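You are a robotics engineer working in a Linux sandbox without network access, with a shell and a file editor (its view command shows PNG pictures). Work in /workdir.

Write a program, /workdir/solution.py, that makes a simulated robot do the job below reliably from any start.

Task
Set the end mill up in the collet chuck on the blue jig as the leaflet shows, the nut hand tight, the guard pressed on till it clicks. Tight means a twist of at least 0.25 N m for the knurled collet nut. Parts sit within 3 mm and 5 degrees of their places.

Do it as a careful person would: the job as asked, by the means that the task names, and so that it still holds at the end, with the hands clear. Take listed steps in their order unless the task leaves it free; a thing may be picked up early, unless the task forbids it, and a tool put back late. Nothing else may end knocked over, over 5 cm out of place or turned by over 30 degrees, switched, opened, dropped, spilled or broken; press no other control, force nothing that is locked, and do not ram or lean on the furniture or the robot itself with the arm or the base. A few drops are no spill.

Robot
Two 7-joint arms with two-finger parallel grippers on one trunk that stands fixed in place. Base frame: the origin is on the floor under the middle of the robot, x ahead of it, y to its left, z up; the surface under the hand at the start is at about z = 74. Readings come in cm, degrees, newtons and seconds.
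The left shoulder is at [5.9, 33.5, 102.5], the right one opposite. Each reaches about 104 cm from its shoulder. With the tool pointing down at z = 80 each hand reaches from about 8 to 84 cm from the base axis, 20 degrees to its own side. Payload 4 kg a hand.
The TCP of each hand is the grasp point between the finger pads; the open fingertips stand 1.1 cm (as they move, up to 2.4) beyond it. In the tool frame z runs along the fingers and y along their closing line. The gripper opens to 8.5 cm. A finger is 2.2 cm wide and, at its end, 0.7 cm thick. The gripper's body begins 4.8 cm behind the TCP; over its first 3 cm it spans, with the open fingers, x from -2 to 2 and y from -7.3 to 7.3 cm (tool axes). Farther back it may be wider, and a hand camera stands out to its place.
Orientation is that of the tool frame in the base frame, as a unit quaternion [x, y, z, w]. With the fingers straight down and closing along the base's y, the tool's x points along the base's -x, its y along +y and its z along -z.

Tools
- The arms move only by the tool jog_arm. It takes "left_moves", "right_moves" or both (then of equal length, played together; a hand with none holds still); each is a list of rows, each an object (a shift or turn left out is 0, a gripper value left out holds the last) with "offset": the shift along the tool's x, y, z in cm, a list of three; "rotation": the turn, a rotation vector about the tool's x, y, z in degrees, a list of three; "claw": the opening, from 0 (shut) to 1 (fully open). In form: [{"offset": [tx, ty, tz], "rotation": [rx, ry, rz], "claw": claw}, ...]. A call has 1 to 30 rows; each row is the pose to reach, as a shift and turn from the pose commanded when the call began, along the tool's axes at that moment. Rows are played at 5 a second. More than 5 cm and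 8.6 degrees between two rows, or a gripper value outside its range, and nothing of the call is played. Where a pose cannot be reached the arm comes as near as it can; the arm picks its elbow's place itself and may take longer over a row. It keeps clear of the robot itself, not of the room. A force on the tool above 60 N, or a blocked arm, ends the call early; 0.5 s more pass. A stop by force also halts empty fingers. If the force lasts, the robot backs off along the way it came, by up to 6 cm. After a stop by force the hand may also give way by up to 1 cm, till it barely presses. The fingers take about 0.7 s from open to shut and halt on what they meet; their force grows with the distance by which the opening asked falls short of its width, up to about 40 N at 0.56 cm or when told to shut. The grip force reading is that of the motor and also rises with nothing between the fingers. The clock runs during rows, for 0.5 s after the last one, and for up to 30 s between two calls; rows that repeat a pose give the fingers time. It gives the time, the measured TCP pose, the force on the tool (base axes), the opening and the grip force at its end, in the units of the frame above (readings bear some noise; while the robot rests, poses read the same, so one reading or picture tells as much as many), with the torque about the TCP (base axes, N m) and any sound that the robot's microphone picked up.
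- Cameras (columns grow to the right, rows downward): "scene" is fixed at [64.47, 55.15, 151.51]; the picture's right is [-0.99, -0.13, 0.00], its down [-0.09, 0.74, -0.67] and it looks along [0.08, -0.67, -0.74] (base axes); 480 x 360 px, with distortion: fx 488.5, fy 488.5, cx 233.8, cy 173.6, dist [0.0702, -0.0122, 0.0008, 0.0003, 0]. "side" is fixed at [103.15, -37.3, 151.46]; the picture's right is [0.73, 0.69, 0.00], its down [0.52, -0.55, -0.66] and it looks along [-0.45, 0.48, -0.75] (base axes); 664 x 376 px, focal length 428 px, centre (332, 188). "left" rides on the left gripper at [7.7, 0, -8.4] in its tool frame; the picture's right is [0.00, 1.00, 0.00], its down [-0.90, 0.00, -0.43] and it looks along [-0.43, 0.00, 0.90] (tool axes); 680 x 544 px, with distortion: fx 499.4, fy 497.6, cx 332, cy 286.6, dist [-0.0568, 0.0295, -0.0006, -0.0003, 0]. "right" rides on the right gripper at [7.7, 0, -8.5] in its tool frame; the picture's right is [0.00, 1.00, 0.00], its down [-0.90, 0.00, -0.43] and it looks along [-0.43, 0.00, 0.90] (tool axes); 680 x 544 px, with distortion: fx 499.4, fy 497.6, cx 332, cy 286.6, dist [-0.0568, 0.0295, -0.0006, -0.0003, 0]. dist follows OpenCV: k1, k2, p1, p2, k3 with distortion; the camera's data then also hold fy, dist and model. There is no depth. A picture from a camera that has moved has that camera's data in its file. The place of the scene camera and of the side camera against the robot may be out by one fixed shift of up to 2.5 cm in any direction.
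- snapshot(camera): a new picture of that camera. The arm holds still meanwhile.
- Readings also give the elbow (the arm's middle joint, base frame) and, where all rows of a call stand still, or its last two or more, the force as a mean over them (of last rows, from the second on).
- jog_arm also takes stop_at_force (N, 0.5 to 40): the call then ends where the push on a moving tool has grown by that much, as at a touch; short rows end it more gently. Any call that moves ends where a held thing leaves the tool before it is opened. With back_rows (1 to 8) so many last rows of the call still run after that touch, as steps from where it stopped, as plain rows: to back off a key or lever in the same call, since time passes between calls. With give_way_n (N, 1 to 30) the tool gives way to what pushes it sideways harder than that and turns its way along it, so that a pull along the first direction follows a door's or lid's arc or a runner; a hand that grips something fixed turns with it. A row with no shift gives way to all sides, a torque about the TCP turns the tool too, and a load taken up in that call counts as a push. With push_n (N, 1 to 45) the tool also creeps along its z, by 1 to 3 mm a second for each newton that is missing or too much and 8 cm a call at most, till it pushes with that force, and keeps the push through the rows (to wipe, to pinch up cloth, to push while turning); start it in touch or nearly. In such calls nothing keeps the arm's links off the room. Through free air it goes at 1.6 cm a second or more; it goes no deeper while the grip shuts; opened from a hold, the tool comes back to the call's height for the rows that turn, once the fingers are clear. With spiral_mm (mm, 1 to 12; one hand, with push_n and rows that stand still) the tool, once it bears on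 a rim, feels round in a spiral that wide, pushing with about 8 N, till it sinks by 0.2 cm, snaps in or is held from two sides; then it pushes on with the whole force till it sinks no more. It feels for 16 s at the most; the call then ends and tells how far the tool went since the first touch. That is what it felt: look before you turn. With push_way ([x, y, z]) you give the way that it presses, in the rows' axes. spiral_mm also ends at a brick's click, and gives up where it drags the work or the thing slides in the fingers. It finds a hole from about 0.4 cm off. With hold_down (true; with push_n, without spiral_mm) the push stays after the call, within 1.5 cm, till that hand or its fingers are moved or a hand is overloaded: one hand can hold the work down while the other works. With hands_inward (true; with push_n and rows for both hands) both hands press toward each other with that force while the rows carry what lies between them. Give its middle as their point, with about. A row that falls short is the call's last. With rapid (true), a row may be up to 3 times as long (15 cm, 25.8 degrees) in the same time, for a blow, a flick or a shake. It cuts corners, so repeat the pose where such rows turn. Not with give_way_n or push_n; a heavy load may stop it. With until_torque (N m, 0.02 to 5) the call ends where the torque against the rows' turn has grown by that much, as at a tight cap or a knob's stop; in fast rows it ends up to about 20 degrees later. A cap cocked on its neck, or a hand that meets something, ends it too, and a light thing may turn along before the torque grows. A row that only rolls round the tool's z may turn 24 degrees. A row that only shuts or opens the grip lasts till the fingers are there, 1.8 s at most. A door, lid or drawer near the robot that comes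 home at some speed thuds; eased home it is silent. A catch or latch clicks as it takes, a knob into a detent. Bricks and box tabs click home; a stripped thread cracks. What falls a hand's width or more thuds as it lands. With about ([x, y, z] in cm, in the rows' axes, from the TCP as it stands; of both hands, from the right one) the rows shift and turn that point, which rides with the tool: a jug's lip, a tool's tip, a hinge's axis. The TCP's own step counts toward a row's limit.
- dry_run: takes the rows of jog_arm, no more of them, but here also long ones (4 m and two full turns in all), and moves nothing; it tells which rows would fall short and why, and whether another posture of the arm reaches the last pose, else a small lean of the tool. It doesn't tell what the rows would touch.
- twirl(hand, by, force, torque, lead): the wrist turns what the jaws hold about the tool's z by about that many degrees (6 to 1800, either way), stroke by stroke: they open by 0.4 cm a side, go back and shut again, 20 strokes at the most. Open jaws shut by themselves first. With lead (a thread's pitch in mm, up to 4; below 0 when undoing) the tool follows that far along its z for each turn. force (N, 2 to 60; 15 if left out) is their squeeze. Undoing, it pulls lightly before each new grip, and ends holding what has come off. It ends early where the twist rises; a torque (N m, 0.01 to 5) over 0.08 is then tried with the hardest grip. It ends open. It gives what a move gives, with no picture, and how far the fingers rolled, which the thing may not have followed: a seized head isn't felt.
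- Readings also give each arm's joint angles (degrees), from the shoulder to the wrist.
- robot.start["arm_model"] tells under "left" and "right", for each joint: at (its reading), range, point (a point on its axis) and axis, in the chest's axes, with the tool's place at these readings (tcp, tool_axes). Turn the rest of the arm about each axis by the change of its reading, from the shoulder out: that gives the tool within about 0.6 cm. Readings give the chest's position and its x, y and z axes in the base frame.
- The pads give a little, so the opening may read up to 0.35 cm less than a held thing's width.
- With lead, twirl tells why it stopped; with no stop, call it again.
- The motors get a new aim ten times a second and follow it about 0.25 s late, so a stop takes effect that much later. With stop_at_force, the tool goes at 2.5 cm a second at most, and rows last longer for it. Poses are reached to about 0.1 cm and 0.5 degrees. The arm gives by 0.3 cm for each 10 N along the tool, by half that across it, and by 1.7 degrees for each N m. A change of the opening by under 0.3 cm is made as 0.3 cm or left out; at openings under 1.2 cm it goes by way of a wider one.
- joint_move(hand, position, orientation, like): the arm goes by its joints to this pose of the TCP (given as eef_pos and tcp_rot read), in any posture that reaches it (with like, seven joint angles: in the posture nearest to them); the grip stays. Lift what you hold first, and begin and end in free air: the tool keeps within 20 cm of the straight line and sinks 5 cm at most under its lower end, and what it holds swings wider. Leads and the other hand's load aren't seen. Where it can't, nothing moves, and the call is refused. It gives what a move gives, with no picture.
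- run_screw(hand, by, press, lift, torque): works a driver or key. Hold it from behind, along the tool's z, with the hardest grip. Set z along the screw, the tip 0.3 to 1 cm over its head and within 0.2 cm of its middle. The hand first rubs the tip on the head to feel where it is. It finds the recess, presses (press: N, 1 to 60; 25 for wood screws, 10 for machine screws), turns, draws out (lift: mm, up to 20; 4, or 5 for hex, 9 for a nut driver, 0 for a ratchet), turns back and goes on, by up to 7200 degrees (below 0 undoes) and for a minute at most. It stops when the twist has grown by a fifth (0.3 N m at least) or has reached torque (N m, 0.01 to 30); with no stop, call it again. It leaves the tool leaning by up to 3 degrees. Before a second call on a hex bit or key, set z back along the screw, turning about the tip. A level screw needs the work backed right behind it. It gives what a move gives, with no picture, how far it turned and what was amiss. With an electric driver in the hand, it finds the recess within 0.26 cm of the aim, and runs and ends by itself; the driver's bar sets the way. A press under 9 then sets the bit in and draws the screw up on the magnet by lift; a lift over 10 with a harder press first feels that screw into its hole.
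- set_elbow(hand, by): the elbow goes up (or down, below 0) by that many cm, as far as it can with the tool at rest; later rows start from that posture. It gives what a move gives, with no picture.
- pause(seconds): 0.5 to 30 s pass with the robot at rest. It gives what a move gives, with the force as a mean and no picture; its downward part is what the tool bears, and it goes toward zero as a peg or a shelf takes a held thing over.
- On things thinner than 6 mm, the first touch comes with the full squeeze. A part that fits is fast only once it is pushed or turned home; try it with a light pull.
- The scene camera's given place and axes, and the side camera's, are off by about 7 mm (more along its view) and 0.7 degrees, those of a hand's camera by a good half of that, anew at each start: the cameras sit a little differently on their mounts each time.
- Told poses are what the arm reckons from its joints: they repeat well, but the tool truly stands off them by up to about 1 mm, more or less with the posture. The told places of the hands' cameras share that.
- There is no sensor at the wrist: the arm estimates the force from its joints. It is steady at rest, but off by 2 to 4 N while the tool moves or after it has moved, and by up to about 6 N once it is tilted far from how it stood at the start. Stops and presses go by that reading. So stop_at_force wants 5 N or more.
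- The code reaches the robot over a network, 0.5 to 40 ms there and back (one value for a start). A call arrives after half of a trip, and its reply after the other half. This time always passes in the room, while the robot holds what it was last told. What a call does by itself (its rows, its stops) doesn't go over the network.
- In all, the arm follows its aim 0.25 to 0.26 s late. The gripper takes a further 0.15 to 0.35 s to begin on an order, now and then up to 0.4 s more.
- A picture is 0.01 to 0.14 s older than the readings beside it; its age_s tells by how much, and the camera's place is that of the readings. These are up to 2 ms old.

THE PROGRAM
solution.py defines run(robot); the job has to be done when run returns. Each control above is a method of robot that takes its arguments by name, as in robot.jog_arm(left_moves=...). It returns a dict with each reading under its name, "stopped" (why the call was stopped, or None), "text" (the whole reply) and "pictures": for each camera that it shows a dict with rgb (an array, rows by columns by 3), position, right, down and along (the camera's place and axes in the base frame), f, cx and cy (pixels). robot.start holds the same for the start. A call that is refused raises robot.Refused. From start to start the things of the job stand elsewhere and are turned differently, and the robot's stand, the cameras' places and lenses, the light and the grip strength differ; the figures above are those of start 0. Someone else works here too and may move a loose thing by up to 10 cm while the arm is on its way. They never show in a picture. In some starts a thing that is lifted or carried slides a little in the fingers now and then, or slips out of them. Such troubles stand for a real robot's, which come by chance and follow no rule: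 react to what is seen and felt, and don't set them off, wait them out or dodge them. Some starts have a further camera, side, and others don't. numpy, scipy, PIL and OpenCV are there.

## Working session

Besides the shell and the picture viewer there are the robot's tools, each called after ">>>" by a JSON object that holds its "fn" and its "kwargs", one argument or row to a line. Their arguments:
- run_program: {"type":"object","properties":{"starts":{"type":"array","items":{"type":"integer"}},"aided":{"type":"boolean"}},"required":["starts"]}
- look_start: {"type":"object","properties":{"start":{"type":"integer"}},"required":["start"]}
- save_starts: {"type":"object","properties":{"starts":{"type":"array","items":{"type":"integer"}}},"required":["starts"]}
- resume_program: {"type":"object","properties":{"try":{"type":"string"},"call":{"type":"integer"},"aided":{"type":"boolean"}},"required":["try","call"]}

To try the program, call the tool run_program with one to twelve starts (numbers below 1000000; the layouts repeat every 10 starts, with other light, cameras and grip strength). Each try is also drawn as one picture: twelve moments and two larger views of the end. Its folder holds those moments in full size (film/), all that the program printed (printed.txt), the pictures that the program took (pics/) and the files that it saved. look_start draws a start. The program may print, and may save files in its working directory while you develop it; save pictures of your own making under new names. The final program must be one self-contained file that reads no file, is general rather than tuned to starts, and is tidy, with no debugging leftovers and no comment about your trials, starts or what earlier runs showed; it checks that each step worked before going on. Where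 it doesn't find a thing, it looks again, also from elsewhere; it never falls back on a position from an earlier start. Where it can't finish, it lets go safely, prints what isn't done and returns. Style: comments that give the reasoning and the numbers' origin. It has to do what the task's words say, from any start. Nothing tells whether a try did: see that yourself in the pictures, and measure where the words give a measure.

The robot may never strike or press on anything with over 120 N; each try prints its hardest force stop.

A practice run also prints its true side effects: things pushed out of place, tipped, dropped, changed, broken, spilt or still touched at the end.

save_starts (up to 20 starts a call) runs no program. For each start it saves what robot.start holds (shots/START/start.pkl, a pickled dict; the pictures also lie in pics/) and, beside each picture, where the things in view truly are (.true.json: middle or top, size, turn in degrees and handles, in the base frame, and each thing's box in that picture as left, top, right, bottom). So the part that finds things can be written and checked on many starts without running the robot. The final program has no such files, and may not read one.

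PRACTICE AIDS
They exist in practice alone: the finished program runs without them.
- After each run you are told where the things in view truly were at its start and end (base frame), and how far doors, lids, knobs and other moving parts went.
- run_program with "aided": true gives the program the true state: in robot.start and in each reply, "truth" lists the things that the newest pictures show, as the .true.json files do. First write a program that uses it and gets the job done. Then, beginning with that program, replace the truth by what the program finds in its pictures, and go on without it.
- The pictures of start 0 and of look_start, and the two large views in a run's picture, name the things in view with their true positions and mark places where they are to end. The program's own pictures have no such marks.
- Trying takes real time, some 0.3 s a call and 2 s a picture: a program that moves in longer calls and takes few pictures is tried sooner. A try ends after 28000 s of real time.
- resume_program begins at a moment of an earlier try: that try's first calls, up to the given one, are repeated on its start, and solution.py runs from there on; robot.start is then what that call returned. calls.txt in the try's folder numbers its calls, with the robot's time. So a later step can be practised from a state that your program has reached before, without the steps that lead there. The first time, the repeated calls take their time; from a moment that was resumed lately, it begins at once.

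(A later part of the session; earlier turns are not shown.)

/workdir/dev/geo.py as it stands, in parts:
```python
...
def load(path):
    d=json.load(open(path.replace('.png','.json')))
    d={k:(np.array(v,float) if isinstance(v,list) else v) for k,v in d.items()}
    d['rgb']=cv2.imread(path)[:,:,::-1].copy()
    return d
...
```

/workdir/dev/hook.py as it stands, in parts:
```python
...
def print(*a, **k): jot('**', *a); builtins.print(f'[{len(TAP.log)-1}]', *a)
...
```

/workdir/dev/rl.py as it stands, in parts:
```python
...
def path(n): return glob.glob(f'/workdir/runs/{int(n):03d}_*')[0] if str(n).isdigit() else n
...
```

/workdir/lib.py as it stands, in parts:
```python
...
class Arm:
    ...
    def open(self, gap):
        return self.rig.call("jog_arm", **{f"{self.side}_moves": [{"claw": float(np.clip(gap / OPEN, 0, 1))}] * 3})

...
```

```bash
cd /workdir && cat > /tmp/c5.py <<'E'
import glob,json,os,numpy as np
# the 'post' view and first calibration view have a known place relative to the jig; simpler: use first survey view of each arm
for r in sorted(glob.glob('runs/0[234][0-9]_start*')):
    o=[]
    for side in('left','right'):
        fs=sorted((f for f in glob.glob(f'{r}/pics/*_{side}.json') if not os.path.basename(f).startswith('000')),key=lambda f:int(os.path.basename(f).split('_')[0]))
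        if fs:
            d=json.load(open(fs[0])); o.append((np.round(d['position'],2).tolist(),np.round(d['along'],3).tolist()))
    if len(o)==2 and abs(o[0][0][1]-14)<1.5: print(r,o, '<<<<' if max(abs(o[0][0][2]-110.95),abs(o[1][0][2]-110.95))>.2 else '')
E
python3 /tmp/c5.py; cat runs/040_start165/pics/000_right.json
```

```text
runs/020_start10 [([65.44, 14.23, 110.99], [0.043, -0.008, -0.999]), ([65.27, -14.27, 110.96], [0.049, 0.01, -0.999])] 
runs/021_start10 [([65.4, 14.36, 110.93], [0.04, -0.014, -0.999]), ([65.44, -14.3, 111.04], [0.042, 0.011, -0.999])] 
runs/022_start0 [([65.27, 14.13, 110.96], [0.041, -0.001, -0.999]), ([65.28, -14.3, 111.1], [0.048, 0.01, -0.999])] 
runs/022_start10 [([65.4, 14.36, 110.93], [0.04, -0.014, -0.999]), ([65.33, -14.26, 110.89], [0.042, 0.007, -0.999])] 
runs/023_start1 [([65.37, 14.23, 111.01], [0.038, -0.003, -0.999]), ([65.36, -14.18, 110.95], [0.039, 0.008, -0.999])] 
runs/023_start2 [([65.31, 14.26, 111.0], [0.05, -0.008, -0.999]), ([65.35, -14.32, 110.96], [0.041, 0.01, -0.999])] 
runs/023_start3 [([65.4, 14.27, 110.99], [0.044, -0.008, -0.999]), ([65.3, -14.28, 111.04], [0.048, 0.008, -0.999])] 
runs/023_start4 [([65.4, 14.29, 111.06], [0.046, -0.013, -0.999]), ([65.38, -14.2, 110.85], [0.042, 0.006, -0.999])] 
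runs/023_start5 [([65.35, 14.36, 110.96], [0.047, -0.013, -0.999]), ([65.42, -14.26, 110.98], [0.048, 0.009, -0.999])] 
runs/023_start6 [([65.38, 14.21, 111.03], [0.043, -0.006, -0.999]), ([65.42, -14.26, 110.86], [0.038, 0.01, -0.999])] 
runs/023_start7 [([65.36, 14.27, 110.89], [0.046, -0.009, -0.999]), ([65.47, -14.27, 111.05], [0.043, 0.009, -0.999])] 
runs/023_start8 [([65.36, 14.24, 110.94], [0.045, -0.01, -0.999]), ([65.33, -14.34, 110.99], [0.044, 0.009, -0.999])] 
runs/023_start9 [([65.37, 14.21, 110.94], [0.041, -0.006, -0.999]), ([65.35, -14.21, 110.94], [0.039, 0.004, -0.999])] 
runs/026_start11 [([65.32, 14.32, 111.02], [0.047, -0.008, -0.999]), ([65.34, -14.18, 110.95], [0.045, 0.005, -0.999])] 
runs/026_start12 [([65.43, 14.23, 110.92], [0.044, -0.008, -0.999]), ([65.39, -14.29, 110.97], [0.041, 0.004, -0.999])] 
runs/026_start13 [([65.39, 14.25, 110.93], [0.042, -0.004, -0.999]), ([65.37, -14.23, 111.01], [0.042, 0.01, -0.999])] 
runs/026_start14 [([65.39, 14.26, 111.02], [0.044, -0.007, -0.999]), ([65.42, -14.34, 110.94], [0.045, 0.01, -0.999])] 
runs/026_start15 [([65.41, 14.26, 110.93], [0.037, -0.007, -0.999]), ([65.42, -14.27, 110.96], [0.039, 0.005, -0.999])] 
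runs/026_start16 [([65.41, 14.21, 110.92], [0.044, -0.004, -0.999]), ([65.42, -14.34, 110.97], [0.042, 0.007, -0.999])] 
runs/026_start17 [([65.41, 14.18, 110.95], [0.043, -0.005, -0.999]), ([65.42, -14.28, 110.96], [0.041, 0.005, -0.999])] 
runs/026_start18 [([65.38, 14.28, 110.99], [0.043, -0.008, -0.999]), ([65.45, -14.25, 110.92], [0.039, 0.006, -0.999])] 
runs/026_start19 [([65.36, 14.23, 111.01], [0.047, -0.005, -0.999]), ([65.36, -14.17, 110.96], [0.043, 0.004, -0.999])] 
runs/026_start20 [([65.48, 14.38, 110.93], [0.042, -0.01, -0.999]), ([65.41, -14.25, 110.95], [0.043, 0.006, -0.999])] 
runs/028_start21 [([65.34, 14.27, 111.01], [0.045, -0.008, -0.999]), ([65.32, -14.31, 110.99], [0.044, 0.007, -0.999])] 
runs/028_start22 [([65.37, 14.22, 110.97], [0.042, -0.003, -0.999]), ([65.28, -14.31, 111.0], [0.042, 0.007, -0.999])] 
runs/028_start23 [([65.31, 14.26, 111.03], [0.047, -0.008, -0.999]), ([65.41, -14.14, 110.99], [0.042, 0.005, -0.999])] 
runs/031_start24 [([65.34, 14.19, 110.94], [0.043, -0.002, -0.999]), ([65.46, -14.28, 110.95], [0.043, 0.003, -0.999])] 
runs/031_start25 [([65.42, 14.25, 110.99], [0.04, -0.008, -0.999]), ([65.44, -14.24, 110.96], [0.041, 0.006, -0.999])] 
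runs/031_start26 [([65.31, 14.26, 111.0], [0.045, -0.004, -0.999]), ([65.43, -14.23, 110.97], [0.044, 0.01, -0.999])] 
runs/031_start27 [([65.36, 14.2, 111.0], [0.046, -0.006, -0.999]), ([65.34, -14.29, 110.93], [0.045, 0.005, -0.999])] 
runs/031_start28 [([65.32, 14.28, 110.97], [0.046, -0.008, -0.999]), ([65.42, -14.18, 111.01], [0.043, 0.004, -0.999])] 
runs/031_start29 [([65.42, 14.19, 110.99], [0.046, -0.004, -0.999]), ([65.38, -14.33, 111.0], [0.047, 0.009, -0.999])] 
runs/031_start30 [([65.44, 14.33, 110.95], [0.039, -0.008, -0.999]), ([65.42, -14.32, 110.96], [0.041, 0.01, -0.999])] 
runs/031_start31 [([65.4, 14.22, 110.96], [0.048, -0.002, -0.999]), ([65.53, -14.25, 111.0], [0.042, 0.003, -0.999])] 
runs/031_start32 [([65.34, 14.31, 110.97], [0.043, -0.006, -0.999]), ([65.43, -14.24, 110.98], [0.043, 0.006, -0.999])] 
runs/031_start33 [([65.39, 14.29, 110.97], [0.046, -0.005, -0.999]), ([65.45, -14.21, 110.97], [0.044, 0.002, -0.999])] 
runs/032_start34 [([65.38, 14.36, 110.96], [0.047, -0.008, -0.999]), ([65.37, -14.26, 110.97], [0.047, 0.007, -0.999])] 
runs/032_start35 [([65.39, 14.18, 110.95], [0.038, -0.007, -0.999]), ([65.32, -14.37, 110.94], [0.042, 0.009, -0.999])] 
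runs/032_start36 [([65.41, 14.32, 110.89], [0.041, -0.008, -0.999]), ([65.43, -14.28, 111.01], [0.043, 0.009, -0.999])] 
runs/032_start37 [([65.45, 14.22, 111.0], [0.04, -0.007, -0.999]), ([65.38, -14.26, 110.93], [0.041, 0.006, -0.999])] 
runs/032_start38 [([65.38, 14.21, 110.93], [0.042, -0.002, -0.999]), ([65.36, -14.21, 110.94], [0.044, 0.01, -0.999])] 
runs/032_start39 [([65.36, 14.2, 110.97], [0.043, -0.003, -0.999]), ([65.46, -14.31, 110.94], [0.036, 0.005, -0.999])] 
runs/032_start40 [([65.44, 14.32, 110.95], [0.042, -0.011, -0.999]), ([65.37, -14.19, 110.95], [0.044, 0.007, -0.999])] 
runs/032_start41 [([65.29, 14.21, 110.96], [0.043, -0.002, -0.999]), ([65.35, -14.17, 110.93], [0.042, 0.005, -0.999])] 
runs/032_start42 [([65.35, 14.25, 111.01], [0.043, -0.008, -0.999]), ([65.48, -14.3, 110.94], [0.041, 0.004, -0.999])] 
runs/032_start43 [([65.35, 14.3, 110.99], [0.045, -0.009, -0.999]), ([65.45, -14.3, 110.92], [0.04, 0.007, -0.999])] 
runs/032_start44 [([65.39, 14.32, 110.98], [0.047, -0.01, -0.999]), ([65.47, -14.3, 110.98], [0.042, 0.008, -0.999])] 
runs/032_start45 [([65.33, 14.27, 110.97], [0.047, -0.01, -0.999]), ([65.2, -14.25, 110.92], [0.042, 0.006, -0.999])] 
runs/034_start41 [([65.36, 14.28, 110.95], [0.043, -0.009, -0.999]), ([65.37, -14.23, 110.89], [0.041, 0.003, -0.999])] 
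runs/034_start44 [([65.37, 14.25, 111.0], [0.048, -0.005, -0.999]), ([65.46, -14.32, 110.93], [0.042, 0.009, -0.999])] 
runs/034_start46 [([65.4, 14.23, 110.98], [0.042, -0.002, -0.999]), ([65.34, -14.26, 110.98], [0.046, 0.008, -0.999])] 
runs/034_start47 [([65.41, 14.28, 110.96], [0.042, -0.009, -0.999]), ([65.37, -14.33, 110.99], [0.045, 0.012, -0.999])] 
runs/034_start48 [([65.35, 14.26, 110.96], [0.044, -0.003, -0.999]), ([65.4, -14.19, 110.94], [0.049, 0.007, -0.999])] 
runs/035_start49 [([65.44, 14.19, 110.92], [0.04, -0.004, -0.999]), ([65.43, -14.35, 110.97], [0.041, 0.009, -0.999])] 
runs/035_start50 [([65.41, 14.32, 110.92], [0.042, -0.007, -0.999]), ([65.36, -14.32, 110.97], [0.042, 0.005, -0.999])] 
runs/035_start51 [([65.4, 14.21, 110.96], [0.043, -0.002, -0.999]), ([65.45, -14.28, 110.97], [0.042, 0.005, -0.999])] 
runs/035_start52 [([65.36, 14.18, 110.99], [0.042, -0.002, -0.999]), ([65.31, -14.3, 110.98], [0.042, 0.006, -0.999])] 
runs/035_start53 [([65.41, 14.29, 110.94], [0.041, -0.012, -0.999]), ([65.4, -14.25, 111.01], [0.042, 0.003, -0.999])] 
runs/035_start54 [([65.41, 14.24, 110.97], [0.046, -0.002, -0.999]), ([65.63, -14.23, 110.89], [0.04, 0.008, -0.999])] 
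runs/035_start55 [([65.47, 14.25, 110.98], [0.039, -0.008, -0.999]), ([65.31, -14.18, 110.92], [0.045, 0.004, -0.999])] 
runs/035_start56 [([65.39, 14.32, 110.96], [0.041, -0.01, -0.999]), ([65.41, -14.25, 110.96], [0.044, 0.006, -0.999])] 
runs/035_start57 [([65.42, 14.31, 110.97], [0.042, -0.007, -0.999]), ([65.45, -14.3, 110.96], [0.041, 0.005, -0.999])] 
runs/035_start58 [([65.45, 14.3, 110.96], [0.044, -0.006, -0.999]), ([65.42, -14.2, 110.97], [0.042, 0.004, -0.999])] 
runs/035_start59 [([65.29, 14.27, 110.98], [0.049, -0.006, -0.999]), ([65.31, -14.24, 110.67], [0.047, 0.007, -0.999])] <<<<
runs/035_start60 [([65.37, 14.19, 110.97], [0.041, -0.006, -0.999]), ([65.4, -14.26, 110.91], [0.038, 0.002, -0.999])] 
runs/036_start61 [([65.35, 14.31, 111.01], [0.047, -0.004, -0.999]), ([65.41, -14.28, 110.97], [0.043, 0.007, -0.999])] 
runs/036_start62 [([65.4, 14.26, 110.96], [0.042, -0.002, -0.999]), ([65.42, -14.2, 110.93], [0.044, 0.005, -0.999])] 
runs/036_start63 [([65.35, 14.3, 110.97], [0.044, -0.007, -0.999]), ([65.44, -14.17, 110.94], [0.04, 0.002, -0.999])] 
runs/036_start64 [([65.42, 14.3, 110.97], [0.04, -0.006, -0.999]), ([65.56, -14.26, 110.91], [0.038, 0.008, -0.999])] 
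runs/040_start165 [([65.39, 14.24, 111.0], [0.044, -0.008, -0.999]), ([65.49, -14.32, 109.89], [0.039, 0.006, -0.999])] <<<<
runs/040_start166 [([65.34, 14.33, 110.96], [0.042, -0.01, -0.999]), ([65.39, -14.25, 110.9], [0.041, 0.008, -0.999])] 
runs/040_start167 [([65.28, 14.3, 110.99], [0.046, -0.009, -0.999]), ([65.41, -14.22, 110.92], [0.039, 0.003, -0.999])] 
runs/040_start168 [([65.39, 14.29, 110.97], [0.044, -0.006, -0.999]), ([65.41, -14.33, 111.02], [0.042, 0.009, -0.999])] 
runs/040_start169 [([65.46, 14.31, 110.97], [0.039, -0.006, -0.999]), ([65.42, -14.25, 110.95], [0.042, 0.006, -0.999])] 
runs/040_start170 [([65.34, 14.34, 110.99], [0.043, -0.006, -0.999]), ([65.37, -14.19, 111.01], [0.039, 0.004, -0.999])] 
runs/040_start171 [([65.38, 14.25, 110.97], [0.043, -0.006, -0.999]), ([65.32, -14.26, 111.01], [0.049, 0.005, -0.999])] 
runs/040_start172 [([65.4, 14.24, 110.92], [0.042, -0.005, -0.999]), ([65.35, -14.26, 111.0], [0.042, 0.002, -0.999])] 
runs/040_start173 [([65.35, 14.21, 110.76], [0.044, -0.003, -0.999]), ([65.47, -14.22, 110.92], [0.037, 0.006, -0.999])] 
runs/040_start174 [([65.4, 14.32, 110.98], [0.046, -0.01, -0.999]), ([65.46, -14.27, 110.95], [0.043, 0.002, -0.999])] 
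runs/040_start175 [([65.39, 14.34, 110.94], [0.04, -0.008, -0.999]), ([65.42, -14.21, 110.93], [0.04, 0.006, -0.999])] 
runs/040_start176 [([65.35, 14.26, 110.95], [0.044, -0.009, -0.999]), ([65.47, -14.16, 110.96], [0.041, 0.008, -0.999])] 
runs/041_start165 [([65.41, 14.2, 110.94], [0.043, -0.005, -0.999]), ([65.46, -14.28, 109.88], [0.043, 0.002, -0.999])] <<<<
{"position": [43.67, -36.77, 111.45], "right": [-0.0016, 1.0, -0.0028], "down": [0.9013, 0.0027, 0.4333], "along": [0.4333, -0.0018, -0.9013], "f": 499.4, "cx": 332.0, "cy": 286.6, "fy": 497.6, "dist": [-0.0568, 0.0295, -0.0006, -0.0003, 0], "model": "radial", "age_s": 0.02}
```

>>> {"fn": "save_starts", "kwargs": {
  "starts": [165,1001,1002,1003,1004,1005,1006,1007,1008,1009,1010,1011,1012,1013,1014,1015,1016,1017,1018,1019]
}}

```text
shots/165: start.pkl, pics/000_scene.true.json, pics/000_right.true.json, pics/000_left.true.json, pics/000_side.true.json
shots/1001: start.pkl, pics/000_scene.true.json, pics/000_right.true.json, pics/000_left.true.json, pics/000_side.true.json
shots/1002: start.pkl, pics/000_scene.true.json, pics/000_right.true.json, pics/000_left.true.json, pics/000_side.true.json
shots/1003: start.pkl, pics/000_scene.true.json, pics/000_right.true.json, pics/000_left.true.json, pics/000_side.true.json
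shots/1004: start.pkl, pics/000_scene.true.json, pics/000_right.true.json, pics/000_left.true.json, pics/000_side.true.json
shots/1005: start.pkl, pics/000_scene.true.json, pics/000_right.true.json, pics/000_left.true.json, pics/000_side.true.json
shots/1006: start.pkl, pics/000_scene.true.json, pics/000_right.true.json, pics/000_left.true.json, pics/000_side.true.json
shots/1007: start.pkl, pics/000_scene.true.json, pics/000_right.true.json, pics/000_left.true.json, pics/000_side.true.json
shots/1008: start.pkl, pics/000_scene.true.json, pics/000_right.true.json, pics/000_left.true.json, pics/000_side.true.json
shots/1009: start.pkl, pics/000_scene.true.json, pics/000_right.true.json, pics/000_left.true.json, pics/000_side.true.json
shots/1010: start.pkl, pics/000_scene.true.json, pics/000_right.true.json, pics/000_left.true.json, pics/000_side.true.json
shots/1011: start.pkl, pics/000_scene.true.json, pics/000_right.true.json, pics/000_left.true.json, pics/000_side.true.json
shots/1012: start.pkl, pics/000_scene.true.json, pics/000_right.true.json, pics/000_left.true.json, pics/000_side.true.json
shots/1013: start.pkl, pics/000_scene.true.json, pics/000_right.true.json, pics/000_left.true.json, pics/000_side.true.json
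shots/1014: start.pkl, pics/000_scene.true.json, pics/000_right.true.json, pics/000_left.true.json, pics/000_side.true.json
shots/1015: start.pkl, pics/000_scene.true.json, pics/000_right.true.json, pics/000_left.true.json, pics/000_side.true.json
shots/1016: start.pkl, pics/000_scene.true.json, pics/000_right.true.json, pics/000_left.true.json, pics/000_side.true.json
shots/1017: start.pkl, pics/000_scene.true.json, pics/000_right.true.json, pics/000_left.true.json, pics/000_side.true.json
shots/1018: start.pkl, pics/000_scene.true.json, pics/000_right.true.json, pics/000_left.true.json, pics/000_side.true.json
shots/1019: start.pkl, pics/000_scene.true.json, pics/000_right.true.json, pics/000_left.true.json, pics/000_side.true.json
```

```bash
cd /workdir; wc -l src/*.py; ls kept runs | tail -40
```

```text
  114 src/10_head.py
  141 src/20_shapes.py
   65 src/30_things.py
  390 src/40_vision.py
  227 src/50_arm.py
  738 src/60_job.py
 1675 total
032_start44
032_start45
033_start41
034_start41
034_start44
034_start46
034_start47
034_start48
035_start49
035_start50
035_start51
035_start52
035_start53
035_start54
035_start55
035_start56
035_start57
035_start58
035_start59
035_start60
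036_start61
036_start62
036_start63
036_start64
037_start61
038_start53
039_start62
040_start165
040_start166
040_start167
040_start168
040_start169
040_start170
040_start171
040_start172
040_start173
040_start174
040_start175
040_start176
041_start165
```

```bash
cd /workdir; cat src/10_head.py src/30_things.py
```

```text
"""Sets an end mill up in the collet chuck on the blue jig.

Lengths are in cm, angles in degrees, forces in N; poses are 4 x 4 matrices.
"""
import contextlib
import copy
import functools
import itertools
import re
from collections import Counter, namedtuple

import cv2
import numpy as np
from scipy.ndimage import map_coordinates
from scipy.spatial.transform import Rotation

UP = np.array([0.0, 0.0, 1.0])
TABLE = 74.0                    # height of the table top, as the task gives it
TABLE_FRONT = 48.5              # x of its near edge


class Trouble(Exception):
    """A step did not work out; the message says how."""


# --------------------------------------------------------------------------- poses

def frame(place=(0, 0, 0), axes=np.eye(3)):
    pose = np.eye(4)
    pose[:3, :3], pose[:3, 3] = axes, place
    return pose


def rotation(vector):
    return Rotation.from_rotvec(vector, degrees=True).as_matrix()


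def turn_of(axes):
    """The rotation vector of a rotation matrix."""
    return Rotation.from_matrix(axes).as_rotvec(degrees=True)


def unit(vector):
    return vector / (np.linalg.norm(vector, axis=-1, keepdims=True) + 1e-12)


def apply(pose, points):
    return np.asarray(points, float) @ pose[:3, :3].T + pose[:3, 3]


def inverse(pose):
    return frame(-pose[:3, :3].T @ pose[:3, 3], pose[:3, :3].T)


def shifted(pose, by):
    return frame(pose[:3, 3] + by, pose[:3, :3])


def turned(pose, vector, pivot):
    """The pose, turned by a rotation vector about a point (both in the base frame)."""
    turn = rotation(vector)
    return frame(pivot + turn @ (pose[:3, 3] - pivot), turn @ pose[:3, :3])


def between(first, last, share):
    """The pose that far along the straight way from one pose to another."""
    turn = turn_of(last[:3, :3] @ first[:3, :3].T)
    return frame(first[:3, 3] + share * (last[:3, 3] - first[:3, 3]),
                 rotation(share * turn) @ first[:3, :3])


def apart(first, last):
    """Distance and angle between two poses."""
    step = inverse(first) @ last
    return np.linalg.norm(step[:3, 3]), np.linalg.norm(turn_of(step[:3, :3]))


def swing_to(start, goal):
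    """The shortest rotation vector that takes one direction into another."""
    normal = np.cross(start, goal)
    return unit(normal) * np.degrees(np.arctan2(np.linalg.norm(normal), np.dot(start, goal)))


def level(heading):
    return np.array([np.cos(np.radians(heading)), np.sin(np.radians(heading)), 0.0])


def heading_of(vector):
    return np.degrees(np.arctan2(vector[1], vector[0]))


def wrap(angle, period=360):
    return (angle + period / 2) % period - period / 2


def tool_axes(heading, tilt, under=False):
    """Fingers leaning by tilt from straight down toward heading, closing line level, camera on top or under."""
    z = np.sin(np.radians(tilt)) * level(heading) - np.cos(np.radians(tilt)) * UP
    y = level(heading + (90 if under else -90))
    return np.column_stack([np.cross(y, z), y, z])


def steps(reach, step):
    """Even steps from -reach to reach, through zero."""
    return step * np.arange(-round(reach / step), round(reach / step) + 1)


def grid(*spans):
    """All sums of steps along some directions; a span is (direction, reach, step)."""
    shifts = np.zeros((1, 3))
    for direction, reach, step in spans:
        shifts = (shifts[:, None] + np.outer(steps(reach, step), direction)).reshape(-1, 3)
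    return shifts



# --------------------------------------------------------------------------- the things
# All sizes are measured from pictures. The jig and the racks have their origin in the middle of
# their foot, the parts in the middle of the end that is on top in the chuck.

SCREWS = list(itertools.product((-3.2, 3.2), (-4.8, 4.8)))
JIG = Shape([Box((-4.47, -5.97, 0), (4.47, 5.97, 1.08)), Turned([(1.1, 3.2), (8.76, 3.2)], [(0, 1.7)]),
             *(Box((-0.7, 1.8 * side, 8.8), (0.7, 3.1 * side, 9.8)) for side in (-1, 1)),       # the keys
             *(Box((x - 0.3, y - 0.3, 1), (x + 0.3, y + 0.3, 1.57)) for x, y in SCREWS)],
            rings=[(8.76, 3.2), (8.76, 1.7)] + [(1.575, 0.2, x, y) for x, y in SCREWS],
            flanks=[(1.5, 3.2, 8.6, 3.2)], lines=rectangle(4.476, 5.972, 1.08))
STAND = Shape([Box((-5, -5, 0), (5, 5, 0.8)), Turned([(0.8, 2.5), (8.8, 2.5)])],
              flanks=[(1, 2.5, 8.7, 2.5)], lines=rectangle(5, 5, 0.8), spacing=0.25)
BLOCK = Shape([Box((-8.5, -2.5, 0), (8.5, 2.5, 2.6))], lines=rectangle(8.5, 2.5, 2.6), spacing=0.25)

SLOTS = [ends for x, y in itertools.product((-1, 1), (-0.805, 0.805)) for ends in (
    [(1.62 * x, y, -3.2), (2.15 * x, y, -3.2)], [(1.62 * x, y, -3.2), (1.62 * x, 0, -3.2)],
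    [(1.62 * x, y, -3.2), (1.62 * x, y, -5.18)],
    [(2.15 * x, y, -3.2), (2.15 * x, y, -3.8)], [(2.15 * x, y, -4.6), (2.15 * x, y, -5.18)])]
HOLDER = Shape([Turned([(-3.2, 1.45), (-0.1, 1.5), (0, 1.38)], [(-0.2, 1.02), (0, 1.16)]),      # nose
                Slotted([(-5.18, 2.29), (-3.2, 2.29)]),                                         # flange
                Turned([(-10.4, 0.86), (-5.18, 1.6)]), Turned([(-12.3, 0.4), (-10.4, 0.4)])],   # taper, stud
               rings=[(0, 1.38), (0, 1.16), (-0.2, 1.02), (-1.6, 1.5), (-3.2, 2.29), (-5.18, 2.29), (-10.4, 0.86)],
               flanks=[(-3.1, 1.45, -0.1, 1.5), (-10.2, 0.885, -5.2, 1.6), (-11.6, 0.4, -10.5, 0.4)],
               lines=SLOTS, spacing=0.1)
COLLET = Shape([Turned([(-3.8, 0.9), (-3.6, 1), (-0.2, 1), (0, 0.9)],                            # both ends are alike
                       [(-3.8, 0.63), (-3.67, 0.52), (-0.13, 0.52), (0, 0.63)])],
               rings=[(0, 0.9), (0, 0.63), (-0.13, 0.52), (-3.67, 0.52), (-3.8, 0.63), (-3.8, 0.9)],
               flanks=[(-3.6, 1, -0.2, 1)], spacing=0.08)
MILL = Shape([Turned([(-8.9, 0.5), (0, 0.5)])], rings=[(0, 0.5), (-8.9, 0.48)],
             flanks=[(-8.8, 0.5, -3.4, 0.5), (-3.4, 0.47, -0.1, 0.47)], spacing=0.08)
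NUT = Shape([Turned([(-2.6, 2.07), (-0.4, 2.07), (0, 1.78)], [(-0.4, 1.58), (-0.39, 0.71)])],
            rings=[(0, 1.78), (0, 0.71), (-0.4, 2.07), (-2.6, 2.07), (-2.6, 1.6)],
            flanks=[(-2.5, 2.09, -0.5, 2.09)], spacing=0.12)
GUARD = Shape([Turned([(-3.6, 0.9), (-0.2, 0.9), (0, 0.76)], [(-3.6, 0.72), (-3.4, 0.52), (-0.41, 0.52), (-0.4, -9)])],
              rings=[(0, 0.76), (-0.2, 0.9), (-3.6, 0.9), (-3.4, 0.52)], flanks=[(-3.5, 0.9, -0.2, 0.9)], spacing=0.08)

# A hand's camera in the tool frame, as told; its axes are its right, its down and the way it looks.
CAMERA = frame((7.69, 0, -8.475), rotation([0, -25.47, 0]) @ rotation([0, 0, 90]))


def finger_reach(gap):
    """How far the fingertips stand beyond the TCP: they ride on links 5.7 long."""
    return np.sqrt(5.73 ** 2 - (gap / 2 - 0.46) ** 2) - 3.21


@functools.lru_cache(maxsize=None)
def hand_shape(gap):
    """A hand at an opening (rounded by the caller), with the edges of its pads that its camera sees."""
    tip, half, lines = finger_reach(gap), gap / 2, []
    solids = [Turned([(-36, 4.7), (-13.5, 4.7), (-13.4, 4.2), (-8.5, 4.2)]),           # wrist and body
              Box((-3.5, -4, -8.5), (3.5, 4, -6.5)),
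              Box((6, -2.2, -8.6), (10, 2.2, -12.5)), Box((-7.3, -2.2, -7.8), (0, 2.2, -12))]   # cameras
    for side in (-1, 1):
        face, strip, back = side * half, side * (half + 0.13), side * (half + 0.64)
        solids += [Box((-1.1, face, tip - 0.4), (1.1, back, tip - 3.8)),
                   Box((-0.7, face, tip), (0.7, back, tip - 0.4)),                      # the corners are rounded
                   Box((-0.7, back, tip - 0.8), (0.7, side * (half + 1.4), tip - 3.8)),
                   Box((-1.5, back, tip - 3.8), (1.5, side * (half + 3.1), tip - 5.8)),
                   Box((-2, side * 0.7, tip - 5.8), (2, side * max(half + 3.1, 6.5), -9))]
        lines += [((1.11, y, tip - 3.7), (1.11, y, tip - 0.6)) for y in (strip, back)]
        lines += [((1.11, strip, tip - 3.8), (1.11, back, tip - 3.8)), ((-0.5, face, tip), (0.5, face, tip)),
                  ((-1.11, face, tip - 2.6), (-1.11, face, tip - 0.6)), ((0.8, face, tip + 0.05), (0.8, back, tip + 0.05))]
    return Shape(solids, lines=lines, spacing=0.1)
```

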